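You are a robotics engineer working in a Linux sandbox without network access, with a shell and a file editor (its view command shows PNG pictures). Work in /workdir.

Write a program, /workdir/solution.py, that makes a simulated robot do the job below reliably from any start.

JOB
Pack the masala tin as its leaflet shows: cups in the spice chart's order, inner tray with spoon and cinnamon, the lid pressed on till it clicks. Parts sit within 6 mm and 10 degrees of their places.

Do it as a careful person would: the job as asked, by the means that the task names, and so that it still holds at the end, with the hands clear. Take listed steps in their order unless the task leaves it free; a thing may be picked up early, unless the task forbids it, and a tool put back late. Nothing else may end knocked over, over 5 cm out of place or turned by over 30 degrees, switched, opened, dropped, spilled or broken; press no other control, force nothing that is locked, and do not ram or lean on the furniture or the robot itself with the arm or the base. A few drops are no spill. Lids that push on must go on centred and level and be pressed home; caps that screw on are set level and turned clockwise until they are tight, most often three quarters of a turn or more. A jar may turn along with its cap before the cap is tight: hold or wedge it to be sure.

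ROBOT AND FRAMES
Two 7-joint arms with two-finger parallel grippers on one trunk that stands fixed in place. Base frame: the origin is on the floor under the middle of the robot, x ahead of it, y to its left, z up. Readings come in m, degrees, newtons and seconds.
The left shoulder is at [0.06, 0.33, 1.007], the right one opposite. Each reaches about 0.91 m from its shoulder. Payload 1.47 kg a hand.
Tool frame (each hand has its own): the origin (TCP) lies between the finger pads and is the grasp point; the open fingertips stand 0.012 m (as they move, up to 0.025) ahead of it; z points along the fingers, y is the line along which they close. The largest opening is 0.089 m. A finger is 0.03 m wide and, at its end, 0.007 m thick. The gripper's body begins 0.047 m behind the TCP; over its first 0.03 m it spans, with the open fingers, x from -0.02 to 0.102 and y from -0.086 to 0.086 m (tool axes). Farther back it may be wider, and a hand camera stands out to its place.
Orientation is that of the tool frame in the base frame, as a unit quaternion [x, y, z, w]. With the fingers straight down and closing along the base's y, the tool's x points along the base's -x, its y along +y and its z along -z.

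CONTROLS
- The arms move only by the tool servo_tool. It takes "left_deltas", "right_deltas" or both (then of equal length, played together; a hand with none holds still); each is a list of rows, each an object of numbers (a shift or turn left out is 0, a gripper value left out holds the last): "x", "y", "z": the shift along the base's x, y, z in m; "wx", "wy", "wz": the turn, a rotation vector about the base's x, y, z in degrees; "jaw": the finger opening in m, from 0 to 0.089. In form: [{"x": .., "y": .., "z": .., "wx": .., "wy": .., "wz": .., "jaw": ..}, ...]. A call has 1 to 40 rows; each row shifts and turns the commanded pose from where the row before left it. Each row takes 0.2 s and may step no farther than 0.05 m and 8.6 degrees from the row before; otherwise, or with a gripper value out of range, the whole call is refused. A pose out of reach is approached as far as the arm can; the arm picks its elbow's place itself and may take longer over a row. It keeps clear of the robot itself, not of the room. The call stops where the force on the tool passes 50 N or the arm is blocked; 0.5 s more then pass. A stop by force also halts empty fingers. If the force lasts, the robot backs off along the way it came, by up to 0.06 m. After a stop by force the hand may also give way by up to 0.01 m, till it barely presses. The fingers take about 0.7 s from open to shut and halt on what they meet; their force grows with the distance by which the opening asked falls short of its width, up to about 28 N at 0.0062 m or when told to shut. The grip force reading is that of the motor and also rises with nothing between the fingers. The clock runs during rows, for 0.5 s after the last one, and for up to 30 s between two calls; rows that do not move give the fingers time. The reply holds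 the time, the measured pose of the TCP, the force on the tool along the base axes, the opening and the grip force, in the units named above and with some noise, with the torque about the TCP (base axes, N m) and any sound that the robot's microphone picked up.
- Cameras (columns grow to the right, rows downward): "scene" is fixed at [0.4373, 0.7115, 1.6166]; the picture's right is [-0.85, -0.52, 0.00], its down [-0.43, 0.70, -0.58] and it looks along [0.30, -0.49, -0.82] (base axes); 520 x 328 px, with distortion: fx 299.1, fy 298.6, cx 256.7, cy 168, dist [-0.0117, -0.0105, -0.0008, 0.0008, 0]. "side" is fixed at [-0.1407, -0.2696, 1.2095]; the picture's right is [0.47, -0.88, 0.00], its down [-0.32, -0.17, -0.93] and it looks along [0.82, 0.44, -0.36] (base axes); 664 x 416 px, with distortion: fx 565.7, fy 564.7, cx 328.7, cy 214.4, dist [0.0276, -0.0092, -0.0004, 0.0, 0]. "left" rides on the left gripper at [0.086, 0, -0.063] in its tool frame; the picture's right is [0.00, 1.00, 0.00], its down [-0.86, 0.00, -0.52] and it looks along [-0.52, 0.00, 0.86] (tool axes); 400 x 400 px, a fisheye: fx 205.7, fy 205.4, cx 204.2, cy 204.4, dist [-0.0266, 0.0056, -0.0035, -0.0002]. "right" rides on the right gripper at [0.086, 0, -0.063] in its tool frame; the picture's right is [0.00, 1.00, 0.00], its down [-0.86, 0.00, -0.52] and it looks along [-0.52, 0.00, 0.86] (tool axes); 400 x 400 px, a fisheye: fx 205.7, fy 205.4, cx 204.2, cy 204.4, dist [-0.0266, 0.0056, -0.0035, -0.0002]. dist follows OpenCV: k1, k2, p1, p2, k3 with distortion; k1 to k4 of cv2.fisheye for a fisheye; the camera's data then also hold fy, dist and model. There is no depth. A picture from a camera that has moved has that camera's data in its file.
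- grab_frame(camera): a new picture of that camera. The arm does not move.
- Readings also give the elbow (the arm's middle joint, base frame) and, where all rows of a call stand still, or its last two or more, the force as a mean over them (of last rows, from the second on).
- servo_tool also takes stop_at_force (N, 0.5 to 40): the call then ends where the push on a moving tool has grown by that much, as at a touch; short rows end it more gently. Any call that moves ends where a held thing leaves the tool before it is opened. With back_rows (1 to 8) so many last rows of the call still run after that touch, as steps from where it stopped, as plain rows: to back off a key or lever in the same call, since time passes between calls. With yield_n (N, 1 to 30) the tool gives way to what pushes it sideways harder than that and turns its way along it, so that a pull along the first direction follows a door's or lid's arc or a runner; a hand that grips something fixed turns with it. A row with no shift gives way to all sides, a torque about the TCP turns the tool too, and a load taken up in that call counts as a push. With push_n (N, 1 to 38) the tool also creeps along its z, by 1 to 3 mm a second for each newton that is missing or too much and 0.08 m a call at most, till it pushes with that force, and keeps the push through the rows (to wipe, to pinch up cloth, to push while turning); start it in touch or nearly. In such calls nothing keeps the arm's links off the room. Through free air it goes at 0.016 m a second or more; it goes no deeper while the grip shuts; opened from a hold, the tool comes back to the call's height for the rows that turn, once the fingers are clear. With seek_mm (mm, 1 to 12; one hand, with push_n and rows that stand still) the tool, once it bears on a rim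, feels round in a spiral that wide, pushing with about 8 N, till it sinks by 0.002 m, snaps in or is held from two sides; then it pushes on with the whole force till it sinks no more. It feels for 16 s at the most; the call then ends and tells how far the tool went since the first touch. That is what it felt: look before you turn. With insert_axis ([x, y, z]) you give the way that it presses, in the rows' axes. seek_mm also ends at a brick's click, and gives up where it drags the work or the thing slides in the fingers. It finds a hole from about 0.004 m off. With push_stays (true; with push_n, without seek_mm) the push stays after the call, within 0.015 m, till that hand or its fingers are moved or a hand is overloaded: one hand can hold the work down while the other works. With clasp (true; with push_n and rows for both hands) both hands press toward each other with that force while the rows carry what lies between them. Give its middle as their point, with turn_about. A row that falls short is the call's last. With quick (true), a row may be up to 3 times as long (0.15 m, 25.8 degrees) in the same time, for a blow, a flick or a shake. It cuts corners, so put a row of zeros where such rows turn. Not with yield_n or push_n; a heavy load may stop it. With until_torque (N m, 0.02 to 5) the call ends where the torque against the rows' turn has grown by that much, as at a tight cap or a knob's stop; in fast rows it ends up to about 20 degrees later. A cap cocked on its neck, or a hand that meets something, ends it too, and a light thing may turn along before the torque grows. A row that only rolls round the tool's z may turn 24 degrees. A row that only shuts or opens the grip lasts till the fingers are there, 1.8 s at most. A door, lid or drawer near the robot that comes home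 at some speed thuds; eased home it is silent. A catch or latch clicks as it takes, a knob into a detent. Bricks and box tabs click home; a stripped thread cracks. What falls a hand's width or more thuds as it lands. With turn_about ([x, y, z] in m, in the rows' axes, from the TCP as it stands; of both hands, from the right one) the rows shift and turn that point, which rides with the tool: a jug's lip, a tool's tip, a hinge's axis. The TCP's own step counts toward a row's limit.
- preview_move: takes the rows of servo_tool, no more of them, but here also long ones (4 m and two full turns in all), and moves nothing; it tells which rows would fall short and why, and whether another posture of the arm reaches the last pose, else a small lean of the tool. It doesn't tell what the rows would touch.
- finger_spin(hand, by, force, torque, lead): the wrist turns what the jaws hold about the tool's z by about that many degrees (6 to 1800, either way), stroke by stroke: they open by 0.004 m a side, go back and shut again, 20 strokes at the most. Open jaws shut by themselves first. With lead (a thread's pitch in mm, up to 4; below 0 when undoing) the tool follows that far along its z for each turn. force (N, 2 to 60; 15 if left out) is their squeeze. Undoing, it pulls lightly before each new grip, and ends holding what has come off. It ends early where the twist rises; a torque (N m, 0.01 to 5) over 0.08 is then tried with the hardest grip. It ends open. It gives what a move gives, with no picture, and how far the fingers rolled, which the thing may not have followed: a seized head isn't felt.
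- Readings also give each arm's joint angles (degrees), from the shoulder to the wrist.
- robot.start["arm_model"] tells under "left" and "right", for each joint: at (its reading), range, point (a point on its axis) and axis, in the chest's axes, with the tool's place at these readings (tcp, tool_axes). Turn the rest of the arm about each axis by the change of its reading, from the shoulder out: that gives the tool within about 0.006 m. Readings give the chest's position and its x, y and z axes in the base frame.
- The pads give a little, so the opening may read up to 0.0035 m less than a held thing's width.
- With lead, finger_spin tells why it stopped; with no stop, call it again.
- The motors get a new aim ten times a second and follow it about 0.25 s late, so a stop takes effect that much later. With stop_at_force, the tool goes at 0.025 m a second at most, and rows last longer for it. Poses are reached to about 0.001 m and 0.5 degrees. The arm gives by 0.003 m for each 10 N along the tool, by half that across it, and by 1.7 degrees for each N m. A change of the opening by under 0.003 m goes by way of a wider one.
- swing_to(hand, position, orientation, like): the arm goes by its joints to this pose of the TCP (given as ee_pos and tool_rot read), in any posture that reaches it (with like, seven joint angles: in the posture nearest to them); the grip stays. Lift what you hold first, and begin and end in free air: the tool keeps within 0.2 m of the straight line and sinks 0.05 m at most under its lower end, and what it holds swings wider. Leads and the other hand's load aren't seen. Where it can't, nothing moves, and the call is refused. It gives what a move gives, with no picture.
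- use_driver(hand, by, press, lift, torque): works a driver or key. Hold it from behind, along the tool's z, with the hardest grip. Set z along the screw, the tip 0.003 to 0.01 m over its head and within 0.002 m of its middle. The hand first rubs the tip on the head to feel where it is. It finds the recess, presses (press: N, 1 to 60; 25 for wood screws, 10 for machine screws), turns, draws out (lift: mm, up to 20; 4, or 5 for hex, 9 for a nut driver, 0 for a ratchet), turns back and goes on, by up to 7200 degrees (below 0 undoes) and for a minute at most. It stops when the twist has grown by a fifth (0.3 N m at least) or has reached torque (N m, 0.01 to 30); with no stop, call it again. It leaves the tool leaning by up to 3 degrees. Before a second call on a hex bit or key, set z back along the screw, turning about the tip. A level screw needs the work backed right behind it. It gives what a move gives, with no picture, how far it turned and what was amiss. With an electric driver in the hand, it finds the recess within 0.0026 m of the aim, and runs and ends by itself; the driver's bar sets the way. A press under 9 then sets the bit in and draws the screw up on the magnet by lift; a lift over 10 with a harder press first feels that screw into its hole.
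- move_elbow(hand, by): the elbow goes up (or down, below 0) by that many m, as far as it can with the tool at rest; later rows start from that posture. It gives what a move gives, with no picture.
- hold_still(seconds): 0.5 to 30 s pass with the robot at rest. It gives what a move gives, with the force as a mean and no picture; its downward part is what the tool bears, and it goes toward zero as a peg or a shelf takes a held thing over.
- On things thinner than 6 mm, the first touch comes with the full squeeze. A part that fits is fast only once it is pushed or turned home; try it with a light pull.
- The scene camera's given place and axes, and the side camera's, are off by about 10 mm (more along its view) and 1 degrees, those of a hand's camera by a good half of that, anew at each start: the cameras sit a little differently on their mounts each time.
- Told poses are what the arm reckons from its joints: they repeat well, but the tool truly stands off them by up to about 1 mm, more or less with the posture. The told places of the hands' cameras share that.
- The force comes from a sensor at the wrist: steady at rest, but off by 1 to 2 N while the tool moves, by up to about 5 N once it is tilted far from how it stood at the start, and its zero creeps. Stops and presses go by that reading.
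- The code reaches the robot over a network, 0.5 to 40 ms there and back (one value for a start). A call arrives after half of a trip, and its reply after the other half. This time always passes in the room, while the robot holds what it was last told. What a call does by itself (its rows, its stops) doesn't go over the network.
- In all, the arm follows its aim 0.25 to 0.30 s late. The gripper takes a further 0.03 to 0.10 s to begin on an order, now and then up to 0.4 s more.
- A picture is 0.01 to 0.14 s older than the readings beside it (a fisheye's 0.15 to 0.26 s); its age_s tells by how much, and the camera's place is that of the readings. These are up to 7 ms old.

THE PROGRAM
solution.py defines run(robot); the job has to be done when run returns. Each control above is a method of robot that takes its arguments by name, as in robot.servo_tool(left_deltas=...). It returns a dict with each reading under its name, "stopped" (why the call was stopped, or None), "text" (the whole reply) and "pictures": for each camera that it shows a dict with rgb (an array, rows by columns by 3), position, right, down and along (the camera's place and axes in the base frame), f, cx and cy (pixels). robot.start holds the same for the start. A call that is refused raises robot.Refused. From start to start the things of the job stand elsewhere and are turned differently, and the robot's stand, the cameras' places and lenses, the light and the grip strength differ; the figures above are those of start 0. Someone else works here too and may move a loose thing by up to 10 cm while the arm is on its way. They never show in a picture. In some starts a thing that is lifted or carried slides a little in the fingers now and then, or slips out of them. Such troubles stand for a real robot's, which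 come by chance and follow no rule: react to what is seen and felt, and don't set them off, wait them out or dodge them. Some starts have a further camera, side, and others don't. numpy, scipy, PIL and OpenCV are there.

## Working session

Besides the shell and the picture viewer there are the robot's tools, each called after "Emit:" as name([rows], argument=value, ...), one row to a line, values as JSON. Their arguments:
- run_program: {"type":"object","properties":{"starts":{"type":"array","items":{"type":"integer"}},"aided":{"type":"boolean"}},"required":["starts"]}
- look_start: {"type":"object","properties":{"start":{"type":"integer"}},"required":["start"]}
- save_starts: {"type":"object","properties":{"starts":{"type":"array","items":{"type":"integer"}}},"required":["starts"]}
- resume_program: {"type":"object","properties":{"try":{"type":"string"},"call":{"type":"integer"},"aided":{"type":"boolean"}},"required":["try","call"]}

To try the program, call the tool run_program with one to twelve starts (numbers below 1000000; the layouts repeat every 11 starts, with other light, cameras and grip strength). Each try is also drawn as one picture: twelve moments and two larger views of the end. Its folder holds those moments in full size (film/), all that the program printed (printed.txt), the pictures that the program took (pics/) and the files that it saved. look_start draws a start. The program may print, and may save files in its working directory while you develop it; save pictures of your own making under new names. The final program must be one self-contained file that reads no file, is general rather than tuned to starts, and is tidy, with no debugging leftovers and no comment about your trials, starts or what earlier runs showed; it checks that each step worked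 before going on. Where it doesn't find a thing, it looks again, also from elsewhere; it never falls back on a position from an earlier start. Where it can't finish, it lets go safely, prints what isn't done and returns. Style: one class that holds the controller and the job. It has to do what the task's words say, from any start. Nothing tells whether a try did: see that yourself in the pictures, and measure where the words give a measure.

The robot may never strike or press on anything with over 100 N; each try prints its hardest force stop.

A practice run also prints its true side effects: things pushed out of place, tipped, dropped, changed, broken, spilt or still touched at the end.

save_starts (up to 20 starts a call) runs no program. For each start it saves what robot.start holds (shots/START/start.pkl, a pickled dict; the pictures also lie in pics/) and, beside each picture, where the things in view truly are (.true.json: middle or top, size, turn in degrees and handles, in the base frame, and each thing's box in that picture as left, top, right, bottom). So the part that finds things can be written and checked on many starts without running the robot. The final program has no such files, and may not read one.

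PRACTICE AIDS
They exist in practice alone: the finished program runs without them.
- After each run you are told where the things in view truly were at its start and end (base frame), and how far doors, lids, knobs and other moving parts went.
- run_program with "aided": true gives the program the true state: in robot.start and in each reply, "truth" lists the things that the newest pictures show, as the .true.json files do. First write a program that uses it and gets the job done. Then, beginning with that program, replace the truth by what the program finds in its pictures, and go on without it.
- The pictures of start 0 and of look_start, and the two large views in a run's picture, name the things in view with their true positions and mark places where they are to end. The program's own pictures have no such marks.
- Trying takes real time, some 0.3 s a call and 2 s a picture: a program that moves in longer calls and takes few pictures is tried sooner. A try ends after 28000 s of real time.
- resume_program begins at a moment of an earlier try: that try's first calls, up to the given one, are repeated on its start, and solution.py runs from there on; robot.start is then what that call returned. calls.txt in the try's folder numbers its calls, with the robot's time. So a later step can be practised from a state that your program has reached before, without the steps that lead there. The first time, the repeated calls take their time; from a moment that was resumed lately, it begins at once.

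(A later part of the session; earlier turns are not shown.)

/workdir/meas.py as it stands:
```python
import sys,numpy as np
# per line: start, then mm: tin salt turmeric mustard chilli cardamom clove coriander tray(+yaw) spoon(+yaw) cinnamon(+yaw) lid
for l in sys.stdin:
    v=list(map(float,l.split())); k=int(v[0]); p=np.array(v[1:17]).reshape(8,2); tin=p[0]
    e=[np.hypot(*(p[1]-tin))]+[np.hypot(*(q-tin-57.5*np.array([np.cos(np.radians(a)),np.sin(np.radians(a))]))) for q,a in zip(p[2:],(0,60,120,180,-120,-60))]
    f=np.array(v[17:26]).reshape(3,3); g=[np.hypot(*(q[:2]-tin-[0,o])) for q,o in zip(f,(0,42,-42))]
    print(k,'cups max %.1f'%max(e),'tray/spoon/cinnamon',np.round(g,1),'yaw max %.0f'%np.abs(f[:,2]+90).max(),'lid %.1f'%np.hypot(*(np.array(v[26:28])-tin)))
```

View /workdir/v/a.png

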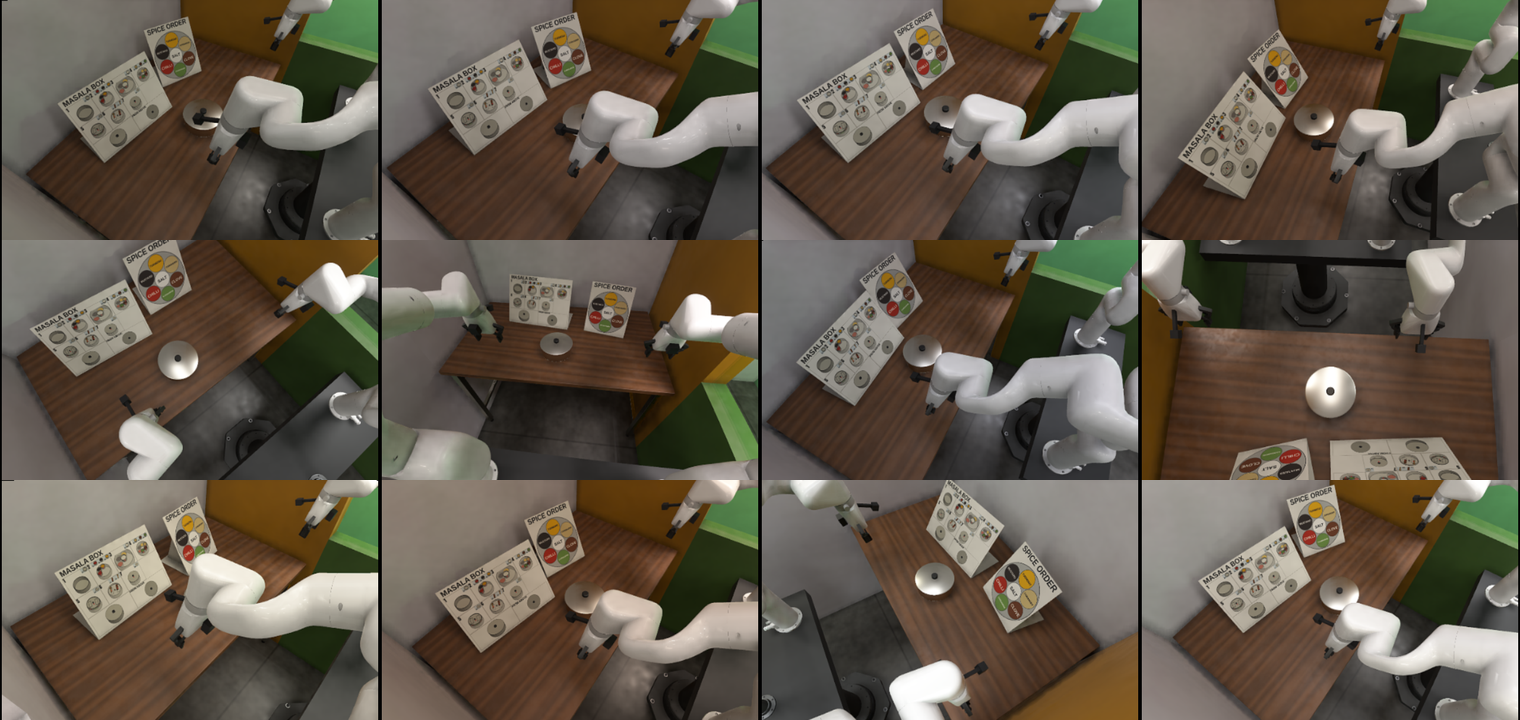

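View /workdir/runs/038_start83/film.png

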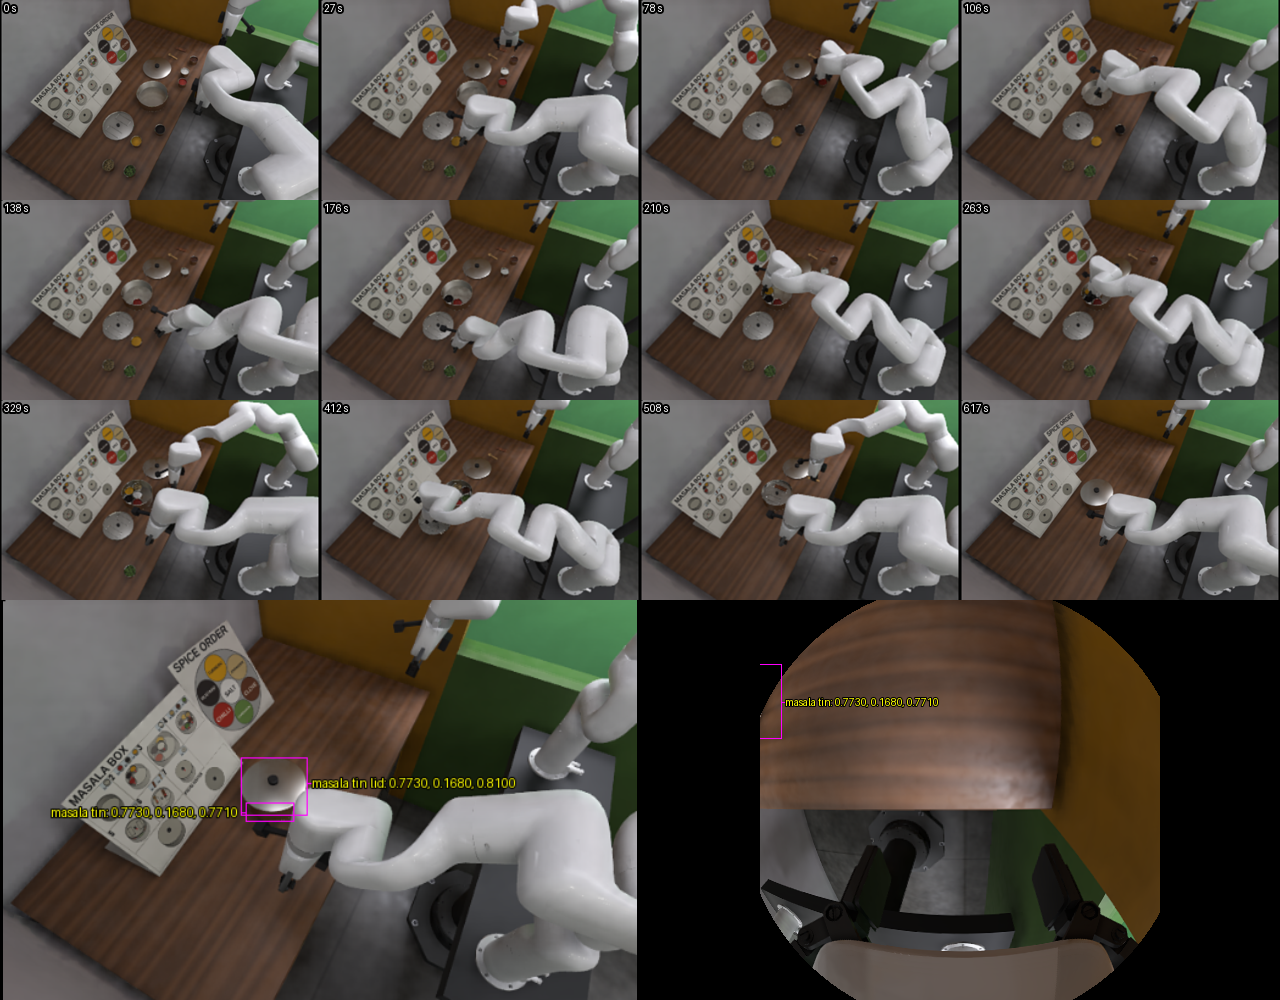

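```bash
cd /workdir && tail -42 runs/038_start83/calls.txt | tr '\n' ';'; echo; ls runs/038_start85/pics/*.png | xargs -n1 basename | tr '\n' ' '; echo; sed -n 128,175p runs/038_start85/calls.txt | tr '\n' ';'; python - <<'E'
from PIL import Image
import glob
fs=[f'runs/038_start83/pics/{n}_left.png' for n in ('301','309','319','328')]
L=sorted(glob.glob('runs/038_start85/pics/*_left.png'))
n=[i for i,f in enumerate(L) if 165<=int(f[-12:-9])<=215]
print([L[i][-12:] for i in n])
fs+= [L[i] for i in n][:8]
W=Image.new('RGB',(1600,1200))
for i,f in enumerate(fs): W.paste(Image.open(f),(400*(i%4),400*(i//4)))
W.resize((1440,1080),Image.LANCZOS).save('v/a.png')
E
```

```text
252 532.2 s servo_tool;253 534.6 s servo_tool;254 538.2 s servo_tool;255 538.2 s grab_frame;256 539.5 s servo_tool;257 543.6 s servo_tool;258 545.3 s servo_tool;259 546.7 s servo_tool;260 548.3 s servo_tool;261 548.3 s grab_frame;262 552.2 s servo_tool;263 552.3 s grab_frame;264 554.1 s servo_tool;265 557.3 s servo_tool;266 558.9 s servo_tool;267 561.2 s servo_tool;268 565.0 s servo_tool;269 565.0 s grab_frame;270 566.9 s servo_tool;271 570.0 s servo_tool;272 571.4 s servo_tool;273 574.5 s servo_tool;274 579.1 s servo_tool;275 580.8 s servo_tool;276 582.4 s servo_tool;277 584.6 s servo_tool;278 584.6 s grab_frame;279 589.0 s servo_tool;280 589.0 s grab_frame;281 591.2 s servo_tool;282 594.4 s servo_tool;283 596.0 s servo_tool;284 598.3 s servo_tool;285 601.3 s servo_tool;286 601.3 s grab_frame;287 603.1 s servo_tool;288 606.7 s servo_tool;289 609.2 s servo_tool;290 611.8 s servo_tool;291 613.2 s servo_tool;292 614.4 s servo_tool;293 617.3 s servo_tool;
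000_left.png 000_right.png 000_scene.png 000_side.png 005_left.png 007_left.png 010_left.png 012_left.png 015_left.png 019_right.png 021_right.png 024_right.png 026_right.png 031_left.png 034_left.png 042_left.png 052_left.png 054_left.png 062_left.png 071_left.png 074_left.png 081_left.png 091_left.png 093_left.png 100_left.png 110_left.png 112_left.png 119_left.png 129_left.png 132_right.png 146_left.png 153_left.png 162_left.png 164_left.png 171_left.png 185_left.png 188_left.png 194_left.png 203_left.png 205_left.png 212_left.png 218_left.png 222_right.png 236_left.png 243_left.png 249_left.png 252_right.png 267_left.png 273_left.png 280_left.png 283_left.png 289_left.png 
128 272.6 s servo_tool;129 274.1 s servo_tool;130 277.3 s servo_tool;131 279.2 s servo_tool;132 280.6 s servo_tool;133 283.9 s servo_tool;134 283.9 s grab_frame;135 288.2 s servo_tool;136 288.2 s grab_frame;137 290.1 s servo_tool;138 293.3 s servo_tool;139 294.8 s servo_tool;140 297.2 s servo_tool;141 302.1 s servo_tool;142 302.1 s grab_frame;143 303.5 s servo_tool;144 305.6 s servo_tool;145 307.0 s servo_tool;146 308.5 s servo_tool;147 310.3 s servo_tool;148 311.4 s servo_tool;149 314.0 s servo_tool;150 318.9 s servo_tool;151 320.0 s servo_tool;152 322.2 s servo_tool;153 323.7 s servo_tool;154 325.7 s servo_tool;155 325.7 s grab_frame;156 328.9 s servo_tool;157 328.9 s grab_frame;158 331.7 s servo_tool;159 334.9 s servo_tool;160 336.4 s servo_tool;161 338.8 s servo_tool;162 341.3 s servo_tool;163 341.3 s grab_frame;164 342.8 s servo_tool;165 344.9 s servo_tool;166 346.3 s servo_tool;167 349.4 s servo_tool;168 351.8 s servo_tool;169 353.1 s servo_tool;170 354.9 s servo_tool;171 354.9 s grab_frame;172 358.8 s servo_tool;173 358.8 s grab_frame;174 361.3 s servo_tool;175 365.2 s servo_tool;['171_left.png',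 '185_left.png', '188_left.png', '194_left.png', '203_left.png', '205_left.png', '212_left.png']
```

View /workdir/v/a.png

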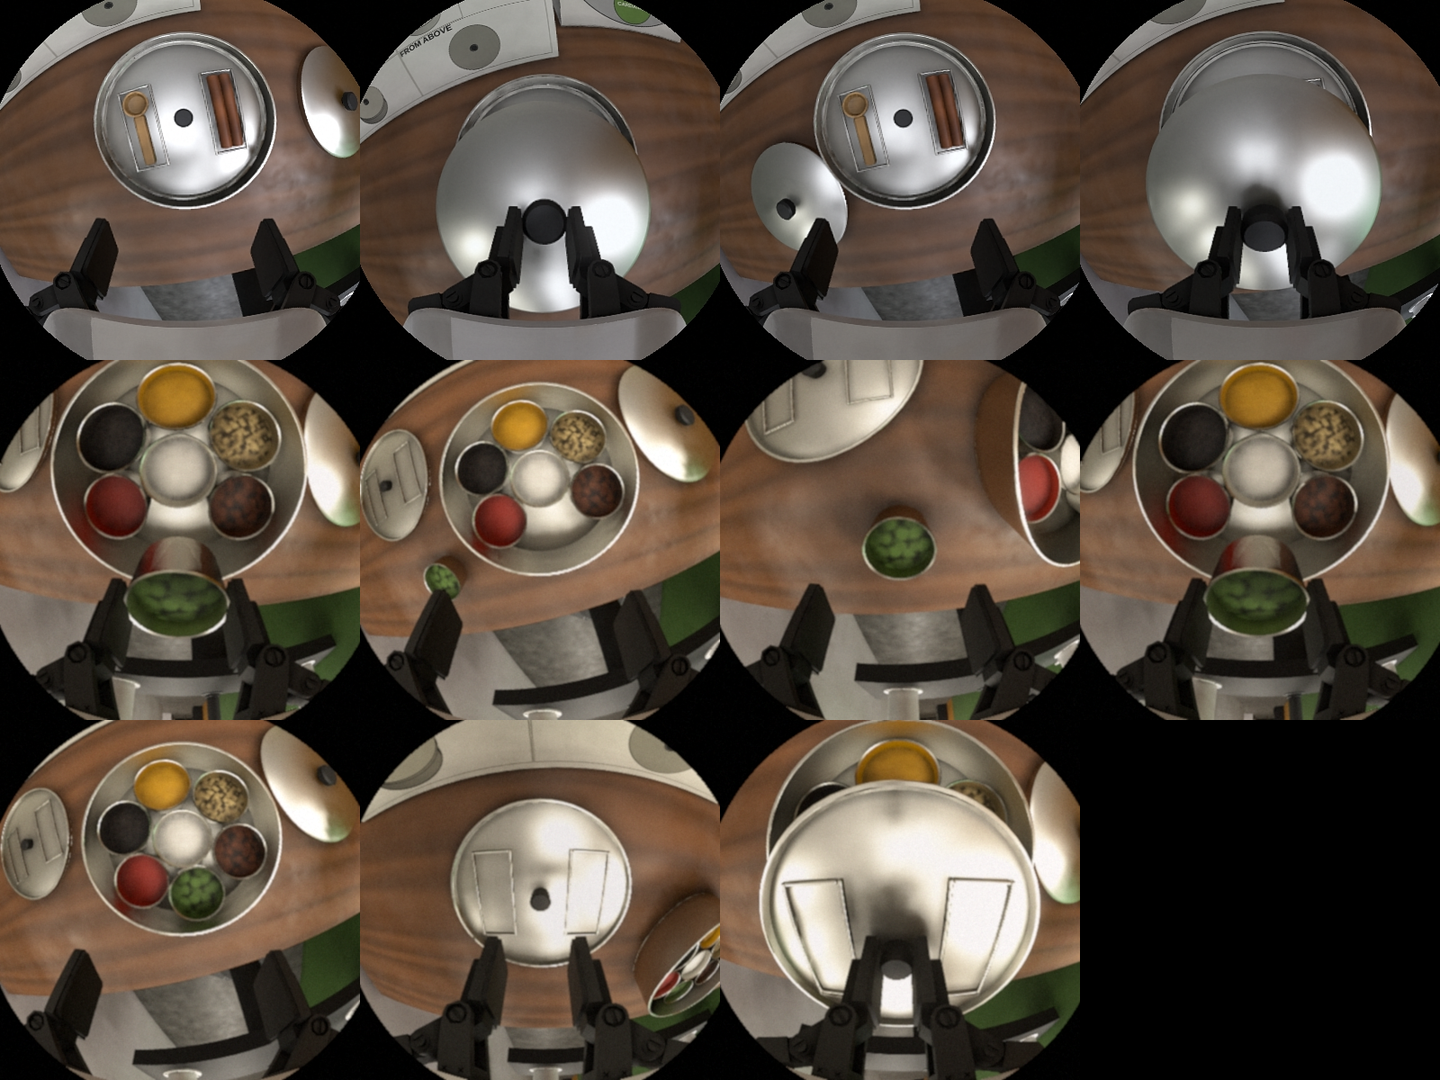

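Emit:
run_program(starts=[20101,21202,22303,23404,24505,25606,26707,27808,28909,30010,31111,32212], aided=false)

```text
start 20101: the program ran to its end; ended at 517 s after 249 calls; force stops 0; side effects: none; picture: runs/039_start20101/film.png
truly, at the start (base frame, m): masala tin middle [0.688, 0.145, 0.771], turned -77.0 degrees; salt cup middle [0.594, -0.14, 0.758], turned -69.0 degrees; turmeric cup middle [0.578, 0.389, 0.758], turned -91.0 degrees; mustard seed cup middle [0.562, 0.306, 0.758], turned -90.0 degrees; chilli powder cup middle [0.574, -0.035, 0.758], turned -77.0 degrees; cardamom cup middle [0.558, 0.501, 0.758], turned -112.0 degrees; clove cup middle [0.599, -0.269, 0.758], turned -68.0 degrees; coriander seed cup middle [0.656, 0.561, 0.758], turned -111.0 degrees; inner tray middle [0.755, 0.377, 0.749], turned -91.0 degrees; spice spoon middle [0.73, -0.23, 0.745], turned -92.0 degrees; cinnamon stick middle [0.757, -0.316, 0.746], turned -101.0 degrees; masala tin lid middle [0.761, -0.091, 0.759], turned -88.0 degrees
truly, at the end (base frame, m): masala tin middle [0.691, 0.144, 0.771], turned -77.0 degrees; salt cup middle [0.69, 0.142, 0.762], turned -48.0 degrees; turmeric cup middle [0.749, 0.143, 0.762], turned -101.0 degrees; mustard seed cup middle [0.722, 0.193, 0.762], turned -31.0 degrees; chilli powder cup middle [0.663, 0.194, 0.762], turned -100.0 degrees; cardamom cup middle [0.632, 0.144, 0.762], turned -132.0 degrees; clove cup middle [0.662, 0.093, 0.762], turned 54.0 degrees; coriander seed cup middle [0.72, 0.094, 0.762], turned 166.0 degrees; inner tray middle [0.692, 0.143, 0.789], turned -90.0 degrees; spice spoon middle [0.691, 0.185, 0.788], turned -90.0 degrees; cinnamon stick middle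 [0.691, 0.101, 0.789], turned -90.0 degrees; masala tin lid middle [0.691, 0.144, 0.81], turned -73.0 degrees
Taking it up anew: the fingers missed the mustard.
The tin is packed and its lid has clicked.

start 21202: the program ran to its end; ended at 513 s after 250 calls; force stops 0; side effects: none; picture: runs/039_start21202/film.png
truly, at the start (base frame, m): masala tin middle [0.728, 0.147, 0.771], turned -81.0 degrees; salt cup middle [0.563, -0.144, 0.758], turned -102.0 degrees; turmeric cup middle [0.597, 0.422, 0.758], turned -90.0 degrees; mustard seed cup middle [0.567, 0.228, 0.758], turned -88.0 degrees; chilli powder cup middle [0.593, -0.065, 0.758], turned -89.0 degrees; cardamom cup middle [0.59, 0.556, 0.758], turned -65.0 degrees; clove cup middle [0.577, -0.232, 0.758], turned -89.0 degrees; coriander seed cup middle [0.766, 0.574, 0.758], turned -75.0 degrees; inner tray middle [0.772, 0.376, 0.749], turned -80.0 degrees; spice spoon middle [0.741, -0.219, 0.745], turned -93.0 degrees; cinnamon stick middle [0.688, -0.329, 0.746], turned -86.0 degrees; masala tin lid middle [0.747, -0.075, 0.759], turned -83.0 degrees
truly, at the end (base frame, m): masala tin middle [0.729, 0.147, 0.771], turned -81.0 degrees; salt cup middle [0.729, 0.146, 0.762], turned -76.0 degrees; turmeric cup middle [0.786, 0.146, 0.762], turned -105.0 degrees; mustard seed cup middle [0.762, 0.197, 0.762], turned -31.0 degrees; chilli powder cup middle [0.7, 0.197, 0.762], turned -113.0 degrees; cardamom cup middle [0.671, 0.148, 0.762], turned -88.0 degrees; clove cup middle [0.699, 0.097, 0.762], turned 24.0 degrees; coriander seed cup middle [0.756, 0.096, 0.762], turned -157.0 degrees; inner tray middle [0.73, 0.147, 0.789], turned -90.0 degrees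; spice spoon middle [0.73, 0.188, 0.788], turned -90.0 degrees; cinnamon stick middle [0.729, 0.105, 0.789], turned -90.0 degrees; masala tin lid middle [0.729, 0.147, 0.81], turned -68.0 degrees
Taking it up anew: the mustard lies otherwise than planned for.
Taking it up anew: the mustard lies otherwise than planned for.
The tin is packed and its lid has clicked.

start 22303: the program ran to its end; ended at 542 s after 268 calls; force stops 0; side effects: none; picture: runs/039_start22303/film.png
truly, at the start (base frame, m): masala tin middle [0.69, 0.134, 0.771], turned -73.0 degrees; salt cup middle [0.594, -0.125, 0.758], turned -105.0 degrees; turmeric cup middle [0.633, 0.415, 0.758], turned -100.0 degrees; mustard seed cup middle [0.555, 0.303, 0.758], turned -79.0 degrees; chilli powder cup middle [0.573, -0.04, 0.758], turned -81.0 degrees; cardamom cup middle [0.586, 0.555, 0.758], turned -64.0 degrees; clove cup middle [0.581, -0.249, 0.758], turned -61.0 degrees; coriander seed cup middle [0.691, 0.578, 0.758], turned -65.0 degrees; inner tray middle [0.774, 0.376, 0.749], turned -95.0 degrees; spice spoon middle [0.727, -0.233, 0.745], turned -102.0 degrees; cinnamon stick middle [0.703, -0.325, 0.746], turned -89.0 degrees; masala tin lid middle [0.775, -0.09, 0.759], turned -90.0 degrees
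truly, at the end (base frame, m): masala tin middle [0.69, 0.134, 0.771], turned -73.0 degrees; salt cup middle [0.69, 0.134, 0.762], turned -86.0 degrees; turmeric cup middle [0.748, 0.134, 0.762], turned -107.0 degrees; mustard seed cup middle [0.716, 0.185, 0.762], turned -13.0 degrees; chilli powder cup middle [0.661, 0.184, 0.762], turned -104.0 degrees; cardamom cup middle [0.633, 0.134, 0.762], turned -87.0 degrees; clove cup middle [0.661, 0.084, 0.762], turned 55.0 degrees; coriander seed cup middle [0.718, 0.084, 0.762], turned -145.0 degrees; inner tray middle [0.69, 0.136, 0.789], turned -89.0 degrees; spice spoon middle [0.689, 0.177, 0.788], turned -88.0 degrees; cinnamon stick middle [0.691, 0.094, 0.789], turned -88.0 degrees; masala tin lid middle [0.69, 0.134, 0.81], turned -75.0 degrees
Taking it up anew: the cinnamon slipped out of the fingers.
Taking it up anew: the lid slipped out of the fingers.
The tin is packed and its lid has clicked.

start 23404: the program ran to its end; ended at 601 s after 303 calls; force stops 0; side effects: none; picture: runs/039_start23404/film.png
truly, at the start (base frame, m): masala tin middle [0.748, 0.141, 0.771], turned -82.0 degrees; salt cup middle [0.548, -0.149, 0.758], turned -83.0 degrees; turmeric cup middle [0.563, 0.407, 0.758], turned -107.0 degrees; mustard seed cup middle [0.592, 0.297, 0.758], turned -64.0 degrees; chilli powder cup middle [0.571, 0.069, 0.758], turned -86.0 degrees; cardamom cup middle [0.569, 0.513, 0.758], turned -104.0 degrees; clove cup middle [0.637, -0.138, 0.758], turned -73.0 degrees; coriander seed cup middle [0.707, 0.58, 0.758], turned -124.0 degrees; inner tray middle [0.782, 0.35, 0.749], turned -88.0 degrees; spice spoon middle [0.639, -0.234, 0.745], turned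 -96.0 degrees; cinnamon stick middle [0.771, -0.227, 0.746], turned -100.0 degrees; masala tin lid middle [0.795, -0.093, 0.759], turned -88.0 degrees
truly, at the end (base frame, m): masala tin middle [0.748, 0.141, 0.771], turned -82.0 degrees; salt cup middle [0.748, 0.141, 0.762], turned -68.0 degrees; turmeric cup middle [0.806, 0.14, 0.762], turned -113.0 degrees; mustard seed cup middle [0.776, 0.192, 0.762], turned -9.0 degrees; chilli powder cup middle [0.719, 0.191, 0.762], turned -119.0 degrees; cardamom cup middle [0.69, 0.141, 0.762], turned -123.0 degrees; clove cup middle [0.718, 0.092, 0.762], turned 21.0 degrees; coriander seed cup middle [0.776, 0.09, 0.762], turned 159.0 degrees; inner tray middle [0.749, 0.143, 0.789], turned -90.0 degrees; spice spoon middle [0.748, 0.185, 0.788], turned -88.0 degrees; cinnamon stick middle [0.748, 0.102, 0.789], turned -89.0 degrees; masala tin lid middle [0.646, 0.071, 0.795], turned -68.0 degrees
Taking it up anew: the fingers missed the salt.
Taking it up anew: the lid slipped out of the fingers.
Stopped: the lid is nowhere to be seen. Not in place: lid.

start 24505: the program ran to its end; ended at 543 s after 258 calls; force stops 0; side effects: none; picture: runs/039_start24505/film.png
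truly, at the start (base frame, m): masala tin middle [0.697, 0.125, 0.771], turned -96.0 degrees; salt cup middle [0.551, -0.108, 0.758], turned -96.0 degrees; turmeric cup middle [0.558, 0.412, 0.758], turned -105.0 degrees; mustard seed cup middle [0.598, 0.276, 0.758], turned -60.0 degrees; chilli powder cup middle [0.596, -0.021, 0.758], turned -87.0 degrees; cardamom cup middle [0.585, 0.52, 0.758], turned -89.0 degrees; clove cup middle [0.561, -0.187, 0.758], turned -80.0 degrees; coriander seed cup middle [0.705, 0.552, 0.758], turned -66.0 degrees; inner tray middle [0.78, 0.334, 0.749], turned -91.0 degrees; spice spoon middle [0.831, -0.236, 0.745], turned -54.0 degrees; cinnamon stick middle [0.689, -0.297, 0.746], turned -123.0 degrees; masala tin lid middle [0.74, -0.088, 0.759], turned -93.0 degrees
truly, at the end (base frame, m): masala tin middle [0.699, 0.124, 0.771], turned -95.0 degrees; salt cup middle [0.7, 0.124, 0.762], turned -72.0 degrees; turmeric cup middle [0.756, 0.124, 0.762], turned -110.0 degrees; mustard seed cup middle [0.728, 0.174, 0.762], turned 5.0 degrees; chilli powder cup middle [0.671, 0.173, 0.762], turned -114.0 degrees; cardamom cup middle [0.641, 0.124, 0.762], turned -108.0 degrees; clove cup middle [0.67, 0.073, 0.762], turned 24.0 degrees; coriander seed cup middle [0.727, 0.073, 0.762], turned -143.0 degrees; inner tray middle [0.698, 0.124, 0.789], turned -90.0 degrees; spice spoon middle [0.698, 0.166, 0.788], turned -90.0 degrees; cinnamon stick middle [0.698, 0.083, 0.789], turned -89.0 degrees; masala tin lid middle [0.699, 0.124, 0.81], turned -79.0 degrees
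Taking it up anew: the tray slipped out of the fingers.
Taking it up anew: the fingers met something on the way to the tray.
The tin is packed and its lid has clicked.

start 25606: the program ran to its end; ended at 548 s after 269 calls; force stops 0; side effects: none; picture: runs/039_start25606/film.png
truly, at the start (base frame, m): masala tin middle [0.732, 0.152, 0.771], turned -80.0 degrees; salt cup middle [0.592, -0.129, 0.758], turned -96.0 degrees; turmeric cup middle [0.588, 0.424, 0.758], turned -111.0 degrees; mustard seed cup middle [0.578, 0.282, 0.758], turned -96.0 degrees; chilli powder cup middle [0.573, -0.011, 0.758], turned -74.0 degrees; cardamom cup middle [0.579, 0.548, 0.758], turned -123.0 degrees; clove cup middle [0.621, -0.241, 0.758], turned -94.0 degrees; coriander seed cup middle [0.685, 0.52, 0.758], turned -72.0 degrees; inner tray middle [0.733, 0.359, 0.749], turned -90.0 degrees; spice spoon middle [0.752, -0.228, 0.745], turned -79.0 degrees; cinnamon stick middle [0.721, -0.296, 0.746], turned -85.0 degrees; masala tin lid middle [0.783, -0.085, 0.759], turned -96.0 degrees
truly, at the end (base frame, m): masala tin middle [0.734, 0.151, 0.771], turned -80.0 degrees; salt cup middle [0.733, 0.151, 0.762], turned -71.0 degrees; turmeric cup middle [0.791, 0.152, 0.762], turned -119.0 degrees; mustard seed cup middle [0.762, 0.201, 0.762], turned -37.0 degrees; chilli powder cup middle [0.704, 0.201, 0.762], turned -96.0 degrees; cardamom cup middle [0.676, 0.152, 0.762], turned -142.0 degrees; clove cup middle [0.704, 0.102, 0.762], turned 23.0 degrees; coriander seed cup middle [0.761, 0.102, 0.762], turned -97.0 degrees; inner tray middle [0.732, 0.151, 0.789], turned -90.0 degrees; spice spoon middle [0.731, 0.192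, 0.788], turned -90.0 degrees; cinnamon stick middle [0.732, 0.111, 0.789], turned -90.0 degrees; masala tin lid middle [0.734, 0.151, 0.81], turned -81.0 degrees
Taking it up anew: the coriander slipped out of the fingers.
The tin is packed and its lid has clicked.

start 26707: the program ran to its end; ended at 516 s after 246 calls; force stops 0; side effects: none; picture: runs/039_start26707/film.png
truly, at the start (base frame, m): masala tin middle [0.735, 0.16, 0.771], turned -104.0 degrees; salt cup middle [0.558, -0.11, 0.758], turned -99.0 degrees; turmeric cup middle [0.591, 0.4, 0.758], turned -102.0 degrees; mustard seed cup middle [0.57, 0.3, 0.758], turned -84.0 degrees; chilli powder cup middle [0.566, 0.063, 0.758], turned -93.0 degrees; cardamom cup middle [0.573, 0.515, 0.758], turned -94.0 degrees; clove cup middle [0.548, -0.218, 0.758], turned -87.0 degrees; coriander seed cup middle [0.779, 0.538, 0.758], turned -92.0 degrees; inner tray middle [0.754, 0.387, 0.749], turned -81.0 degrees; spice spoon middle [0.725, -0.226, 0.745], turned -60.0 degrees; cinnamon stick middle [0.576, -0.307, 0.746], turned -90.0 degrees; masala tin lid middle [0.77, -0.076, 0.759], turned -88.0 degrees
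truly, at the end (base frame, m): masala tin middle [0.735, 0.16, 0.771], turned -103.0 degrees; salt cup middle [0.735, 0.159, 0.762], turned -72.0 degrees; turmeric cup middle [0.791, 0.159, 0.762], turned -107.0 degrees; mustard seed cup middle [0.763, 0.21, 0.762], turned -19.0 degrees; chilli powder cup middle [0.706, 0.209, 0.762], turned -126.0 degrees; cardamom cup middle [0.679, 0.16, 0.762], turned -111.0 degrees; clove cup middle [0.706, 0.109, 0.762], turned 25.0 degrees; coriander seed cup middle [0.763, 0.109, 0.762], turned -168.0 degrees; inner tray middle [0.736, 0.16, 0.789], turned -90.0 degrees; spice spoon middle [0.736, 0.202, 0.788], turned -90.0 degrees; cinnamon stick middle [0.736, 0.118, 0.789], turned -90.0 degrees; masala tin lid middle [0.735, 0.16, 0.81], turned -73.0 degrees; masala leaflet middle [0.991, 0.324, 0.873], turned -85.0 degrees
The tin is packed and its lid has clicked.

start 27808: the program ran to its end; ended at 511 s after 242 calls; force stops 0; side effects: none; picture: runs/039_start27808/film.png
truly, at the start (base frame, m): masala tin middle [0.706, 0.155, 0.771], turned -97.0 degrees; salt cup middle [0.578, -0.148, 0.758], turned -80.0 degrees; turmeric cup middle [0.582, 0.409, 0.758], turned -75.0 degrees; mustard seed cup middle [0.595, 0.323, 0.758], turned -72.0 degrees; chilli powder cup middle [0.613, -0.006, 0.758], turned -87.0 degrees; cardamom cup middle [0.558, 0.54, 0.758], turned -63.0 degrees; clove cup middle [0.573, -0.233, 0.758], turned -73.0 degrees; coriander seed cup middle [0.735, 0.549, 0.758], turned -84.0 degrees; inner tray middle [0.758, 0.388, 0.749], turned -97.0 degrees; spice spoon middle [0.73, -0.221, 0.745], turned -116.0 degrees; cinnamon stick middle [0.598, -0.315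, 0.746], turned -114.0 degrees; masala tin lid middle [0.772, -0.073, 0.759], turned -91.0 degrees
truly, at the end (base frame, m): masala tin middle [0.707, 0.154, 0.771], turned -97.0 degrees; salt cup middle [0.708, 0.153, 0.762], turned -50.0 degrees; turmeric cup middle [0.765, 0.155, 0.762], turned -80.0 degrees; mustard seed cup middle [0.734, 0.206, 0.762], turned -12.0 degrees; chilli powder cup middle [0.677, 0.203, 0.762], turned -115.0 degrees; cardamom cup middle [0.649, 0.154, 0.762], turned -85.0 degrees; clove cup middle [0.677, 0.104, 0.762], turned 41.0 degrees; coriander seed cup middle [0.736, 0.103, 0.762], turned -166.0 degrees; inner tray middle [0.706, 0.155, 0.789], turned -91.0 degrees; spice spoon middle [0.707, 0.197, 0.788], turned -91.0 degrees; cinnamon stick middle [0.704, 0.113, 0.789], turned -91.0 degrees; masala tin lid middle [0.707, 0.154, 0.81], turned -76.0 degrees
The tin is packed and its lid has clicked.

start 28909: the program ran to its end; ended at 540 s after 262 calls; force stops 0; side effects: none; picture: runs/039_start28909/film.png
truly, at the start (base frame, m): masala tin middle [0.702, 0.151, 0.771], turned -83.0 degrees; salt cup middle [0.583, -0.11, 0.758], turned -105.0 degrees; turmeric cup middle [0.611, 0.403, 0.758], turned -102.0 degrees; mustard seed cup middle [0.561, 0.317, 0.758], turned -100.0 degrees; chilli powder cup middle [0.601, -0.008, 0.758], turned -105.0 degrees; cardamom cup middle [0.602, 0.515, 0.758], turned -78.0 degrees; clove cup middle [0.564, -0.241, 0.758], turned -98.0 degrees; coriander seed cup middle [0.758, 0.531, 0.758], turned -107.0 degrees; inner tray middle [0.789, 0.376, 0.749], turned -79.0 degrees; spice spoon middle [0.73, -0.234, 0.745], turned -103.0 degrees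; cinnamon stick middle [0.75, -0.306, 0.746], turned -105.0 degrees; masala tin lid middle [0.777, -0.083, 0.759], turned -94.0 degrees
truly, at the end (base frame, m): masala tin middle [0.702, 0.151, 0.771], turned -83.0 degrees; salt cup middle [0.702, 0.149, 0.762], turned -85.0 degrees; turmeric cup middle [0.759, 0.152, 0.762], turned -101.0 degrees; mustard seed cup middle [0.731, 0.201, 0.762], turned -42.0 degrees; chilli powder cup middle [0.674, 0.2, 0.762], turned -133.0 degrees; cardamom cup middle [0.644, 0.152, 0.762], turned -100.0 degrees; clove cup middle [0.671, 0.101, 0.762], turned 16.0 degrees; coriander seed cup middle [0.731, 0.099, 0.762], turned -178.0 degrees; inner tray middle [0.702, 0.152, 0.789], turned -90.0 degrees; spice spoon middle [0.702, 0.194, 0.788], turned -91.0 degrees; cinnamon stick middle [0.702, 0.112, 0.789], turned -90.0 degrees; masala tin lid middle [0.702, 0.151, 0.81], turned -73.0 degrees
Taking it up anew: the turmeric slipped out of the fingers.
The tin is packed and its lid has clicked.

start 30010: the program ran to its end; ended at 597 s after 282 calls; force stops 0; side effects: none; picture: runs/039_start30010/film.png
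truly, at the start (base frame, m): masala tin middle [0.754, 0.168, 0.771], turned -89.0 degrees; salt cup middle [0.65, -0.11, 0.758], turned -111.0 degrees; turmeric cup middle [0.581, 0.428, 0.758], turned -73.0 degrees; mustard seed cup middle [0.55, 0.339, 0.758], turned -79.0 degrees; chilli powder cup middle [0.598, 0.06, 0.758], turned -59.0 degrees; cardamom cup middle [0.602, 0.552, 0.758], turned -114.0 degrees; clove cup middle [0.565, -0.202, 0.758], turned -98.0 degrees; coriander seed cup middle [0.693, 0.519, 0.758], turned -80.0 degrees; inner tray middle [0.743, 0.362, 0.749], turned -90.0 degrees; spice spoon middle [0.655, -0.221, 0.745], turned -120.0 degrees; cinnamon stick middle [0.629, -0.303, 0.746], turned -83.0 degrees; masala tin lid middle [0.802, -0.074, 0.759], turned -86.0 degrees
truly, at the end (base frame, m): masala tin middle [0.756, 0.168, 0.771], turned -89.0 degrees; salt cup middle [0.756, 0.168, 0.762], turned -83.0 degrees; turmeric cup middle [0.814, 0.169, 0.762], turned -77.0 degrees; mustard seed cup middle [0.786, 0.219, 0.762], turned -19.0 degrees; chilli powder cup middle [0.727, 0.219, 0.762], turned -97.0 degrees; cardamom cup middle [0.697, 0.168, 0.762], turned -138.0 degrees; clove cup middle [0.726, 0.117, 0.762], turned 10.0 degrees; coriander seed cup middle [0.784, 0.116, 0.762], turned -160.0 degrees; inner tray middle [0.756, 0.168, 0.789], turned -90.0 degrees; spice spoon middle [0.755, 0.209, 0.788], turned -90.0 degrees; cinnamon stick middle [0.756, 0.125, 0.789], turned -90.0 degrees; masala tin lid middle [0.756, 0.168, 0.81], turned -50.0 degrees
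Taking it up anew: the lid slipped out of the fingers.
Taking it up anew: the lid slipped out of the fingers.
The tin is packed and its lid has clicked.

start 31111: the program ran to its end; ended at 541 s after 255 calls; force stops 0; side effects: none; picture: runs/039_start31111/film.png
truly, at the start (base frame, m): masala tin middle [0.747, 0.14, 0.771], turned -101.0 degrees; salt cup middle [0.585, -0.143, 0.758], turned -104.0 degrees; turmeric cup middle [0.595, 0.422, 0.758], turned -109.0 degrees; mustard seed cup middle [0.579, 0.222, 0.758], turned -99.0 degrees; chilli powder cup middle [0.614, -0.034, 0.758], turned -91.0 degrees; cardamom cup middle [0.576, 0.519, 0.758], turned -90.0 degrees; clove cup middle [0.614, -0.267, 0.758], turned -58.0 degrees; coriander seed cup middle [0.813, 0.497, 0.758], turned -103.0 degrees; inner tray middle [0.768, 0.353, 0.749], turned -93.0 degrees; spice spoon middle [0.747, -0.223, 0.745], turned -82.0 degrees; cinnamon stick middle [0.723, -0.324, 0.746], turned -84.0 degrees; masala tin lid middle [0.785, -0.088, 0.759], turned -90.0 degrees
truly, at the end (base frame, m): masala tin middle [0.749, 0.139, 0.771], turned -101.0 degrees; salt cup middle [0.75, 0.137, 0.762], turned -79.0 degrees; turmeric cup middle [0.806, 0.139, 0.762], turned -117.0 degrees; mustard seed cup middle [0.777, 0.189, 0.762], turned -30.0 degrees; chilli powder cup middle [0.719, 0.188, 0.762], turned -118.0 degrees; cardamom cup middle [0.69, 0.14, 0.762], turned -106.0 degrees; clove cup middle [0.718, 0.089, 0.762], turned 62.0 degrees; coriander seed cup middle [0.776, 0.088, 0.762], turned -172.0 degrees; inner tray middle [0.749, 0.138, 0.789], turned -89.0 degrees; spice spoon middle [0.749, 0.18, 0.788], turned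 -89.0 degrees; cinnamon stick middle [0.749, 0.096, 0.789], turned -90.0 degrees; masala tin lid middle [0.749, 0.139, 0.81], turned -62.0 degrees; masala leaflet middle [0.991, 0.35, 0.873], turned -88.0 degrees
The tin is packed and its lid has clicked.

start 32212: the program ran to its end; ended at 538 s after 256 calls; force stops 0; side effects: none; picture: runs/039_start32212/film.png
truly, at the start (base frame, m): masala tin middle [0.688, 0.145, 0.771], turned -77.0 degrees; salt cup middle [0.594, -0.14, 0.758], turned -69.0 degrees; turmeric cup middle [0.578, 0.389, 0.758], turned -91.0 degrees; mustard seed cup middle [0.562, 0.306, 0.758], turned -90.0 degrees; chilli powder cup middle [0.574, -0.035, 0.758], turned -77.0 degrees; cardamom cup middle [0.558, 0.501, 0.758], turned -112.0 degrees; clove cup middle [0.599, -0.269, 0.758], turned -68.0 degrees; coriander seed cup middle [0.656, 0.561, 0.758], turned -111.0 degrees; inner tray middle [0.755, 0.377, 0.749], turned -91.0 degrees; spice spoon middle [0.73, -0.23, 0.745], turned -92.0 degrees; cinnamon stick middle [0.757, -0.316, 0.746], turned -101.0 degrees; masala tin lid middle [0.761, -0.091, 0.759], turned -88.0 degrees
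truly, at the end (base frame, m): masala tin middle [0.689, 0.144, 0.771], turned -77.0 degrees; salt cup middle [0.69, 0.144, 0.762], turned -54.0 degrees; turmeric cup middle [0.748, 0.144, 0.762], turned -100.0 degrees; mustard seed cup middle [0.718, 0.195, 0.762], turned -47.0 degrees; chilli powder cup middle [0.661, 0.194, 0.762], turned -97.0 degrees; cardamom cup middle [0.63, 0.144, 0.762], turned -133.0 degrees; clove cup middle [0.661, 0.094, 0.762], turned 54.0 degrees; coriander seed cup middle [0.718, 0.094, 0.762], turned 166.0 degrees; inner tray middle [0.69, 0.145, 0.789], turned -90.0 degrees; spice spoon middle [0.689, 0.186, 0.788], turned -90.0 degrees; cinnamon stick middle [0.688, 0.104, 0.789], turned -90.0 degrees; masala tin lid middle [0.689, 0.144, 0.81], turned -74.0 degrees
Taking it up anew: the salt slipped out of the fingers.
The tin is packed and its lid has clicked.
```

```bash
cd /workdir && python meas.py <<'E'
20101 691 144 690 142 749 143 722 193 663 194 632 144 662 93 720 94 692 143 -90 691 185 -90 691 101 -90 691 144
21202 729 147 729 146 786 146 762 197 700 197 671 148 699 97 756 96 730 147 -90 730 188 -90 729 105 -90 729 147
22303 690 134 690 134 748 134 716 185 661 184 633 134 661 84 718 84 690 136 -89 689 177 -88 691 94 -88 690 134
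24505 699 124 700 124 756 124 728 174 671 173 641 124 670 73 727 73 698 124 -90 698 166 -90 698 83 -89 699 124
25606 734 151 733 151 791 152 762 201 704 201 676 152 704 102 761 102 732 151 -90 731 192 -90 732 111 -90 734 151
26707 735 160 735 159 791 159 763 210 706 209 679 160 706 109 763 109 736 160 -90 736 202 -90 736 118 -90 735 160
27808 707 154 708 153 765 155 734 206 677 203 649 154 677 104 736 103 706 155 -91 707 197 -91 704 113 -91 707 154
28909 702 151 702 149 759 152 731 201 674 200 644 152 671 101 731 99 702 152 -90 702 194 -91 702 112 -90 702 151
30010 756 168 756 168 814 169 786 219 727 219 697 168 726 117 784 116 756 168 -90 755 209 -90 756 125 -90 756 168
31111 749 139 750 137 806 139 777 189 719 188 690 140 718 89 776 88 749 138 -89 749 180 -89 749 96 -90 749 139
32212 689 144 690 144 748 144 718 195 661 194 630 144 661 94 718 94 690 145 -90 689 186 -90 688 104 -90 689 144
E
sed -n 232,266p runs/039_start23404/calls.txt | tr '\n' ';'; ls runs/039_start23404/pics/*.png | xargs -n1 basename | tail -24| tr '\n' ' '; python - <<'E'
from PIL import Image
import glob
L=sorted(glob.glob('runs/039_start23404/pics/*.png'))[-20:]
W=Image.new('RGB',(1600,800))
for i,f in enumerate(L[:7]): W.paste(Image.open(f),(400*(i%4),400*(i//4)))
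W.paste(Image.open(sorted(glob.glob('runs/039_start23404/film/11*'))[0]).resize((400,252)),(1200,450))
W.save('v/a.png')
E
```

```text
20101 cups max 2.4 tray/spoon/cinnamon [1.4 1.  1. ] yaw max 0 lid 0.0
21202 cups max 4.3 tray/spoon/cinnamon [1.  1.4 0. ] yaw max 0 lid 0.0
22303 cups max 3.0 tray/spoon/cinnamon [2.  1.4 2.2] yaw max 2 lid 0.0
24505 cups max 1.4 tray/spoon/cinnamon [1.  1.  1.4] yaw max 1 lid 0.0
25606 cups max 1.9 tray/spoon/cinnamon [2.  3.2 2.8] yaw max 0 lid 0.0
26707 cups max 1.8 tray/spoon/cinnamon [1. 1. 1.] yaw max 0 lid 0.0
27808 cups max 2.8 tray/spoon/cinnamon [1.4 1.  3.2] yaw max 1 lid 0.0
28909 cups max 2.3 tray/spoon/cinnamon [1. 1. 3.] yaw max 1 lid 0.0
30010 cups max 2.3 tray/spoon/cinnamon [0.  1.4 1. ] yaw max 0 lid 0.0
31111 cups max 2.3 tray/spoon/cinnamon [1. 1. 1.] yaw max 1 lid 0.0
32212 cups max 1.5 tray/spoon/cinnamon [1.4 0.  2.2] yaw max 0 lid 0.0
232 479.3 s servo_tool;233 479.3 s grab_frame;234 484.5 s servo_tool;235 485.6 s swing_to;236 488.7 s servo_tool;237 488.7 s grab_frame;238 490.8 s servo_tool;239 494.0 s servo_tool;240 495.5 s servo_tool;241 497.8 s servo_tool;242 500.8 s servo_tool;243 506.2 s servo_tool;244 508.2 s servo_tool;245 509.7 s servo_tool;246 512.7 s servo_tool;247 516.2 s servo_tool;248 516.2 s grab_frame;249 518.5 s servo_tool;250 521.6 s servo_tool;251 523.1 s servo_tool;252 525.5 s servo_tool;253 528.2 s servo_tool;254 529.8 s servo_tool;255 530.9 s servo_tool;256 532.5 s servo_tool;257 532.5 s grab_frame;258 536.2 s servo_tool;259 536.2 s grab_frame;260 538.5 s servo_tool;261 538.5 s grab_frame;262 540.6 s servo_tool;263 543.3 s servo_tool;264 543.3 s grab_frame;265 545.5 s servo_tool;266 545.5 s grab_frame;257_left.png 264_left.png 271_left.png 275_right.png 287_left.png 297_left.png 299_left.png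 301_left.png 304_left.png 306_left.png 308_left.png 311_left.png 314_right.png 316_right.png 319_right.png 321_right.png 324_left.png 326_left.png 331_left.png 333_left.png 336_right.png 338_right.png 342_right.png 344_right.png 
```

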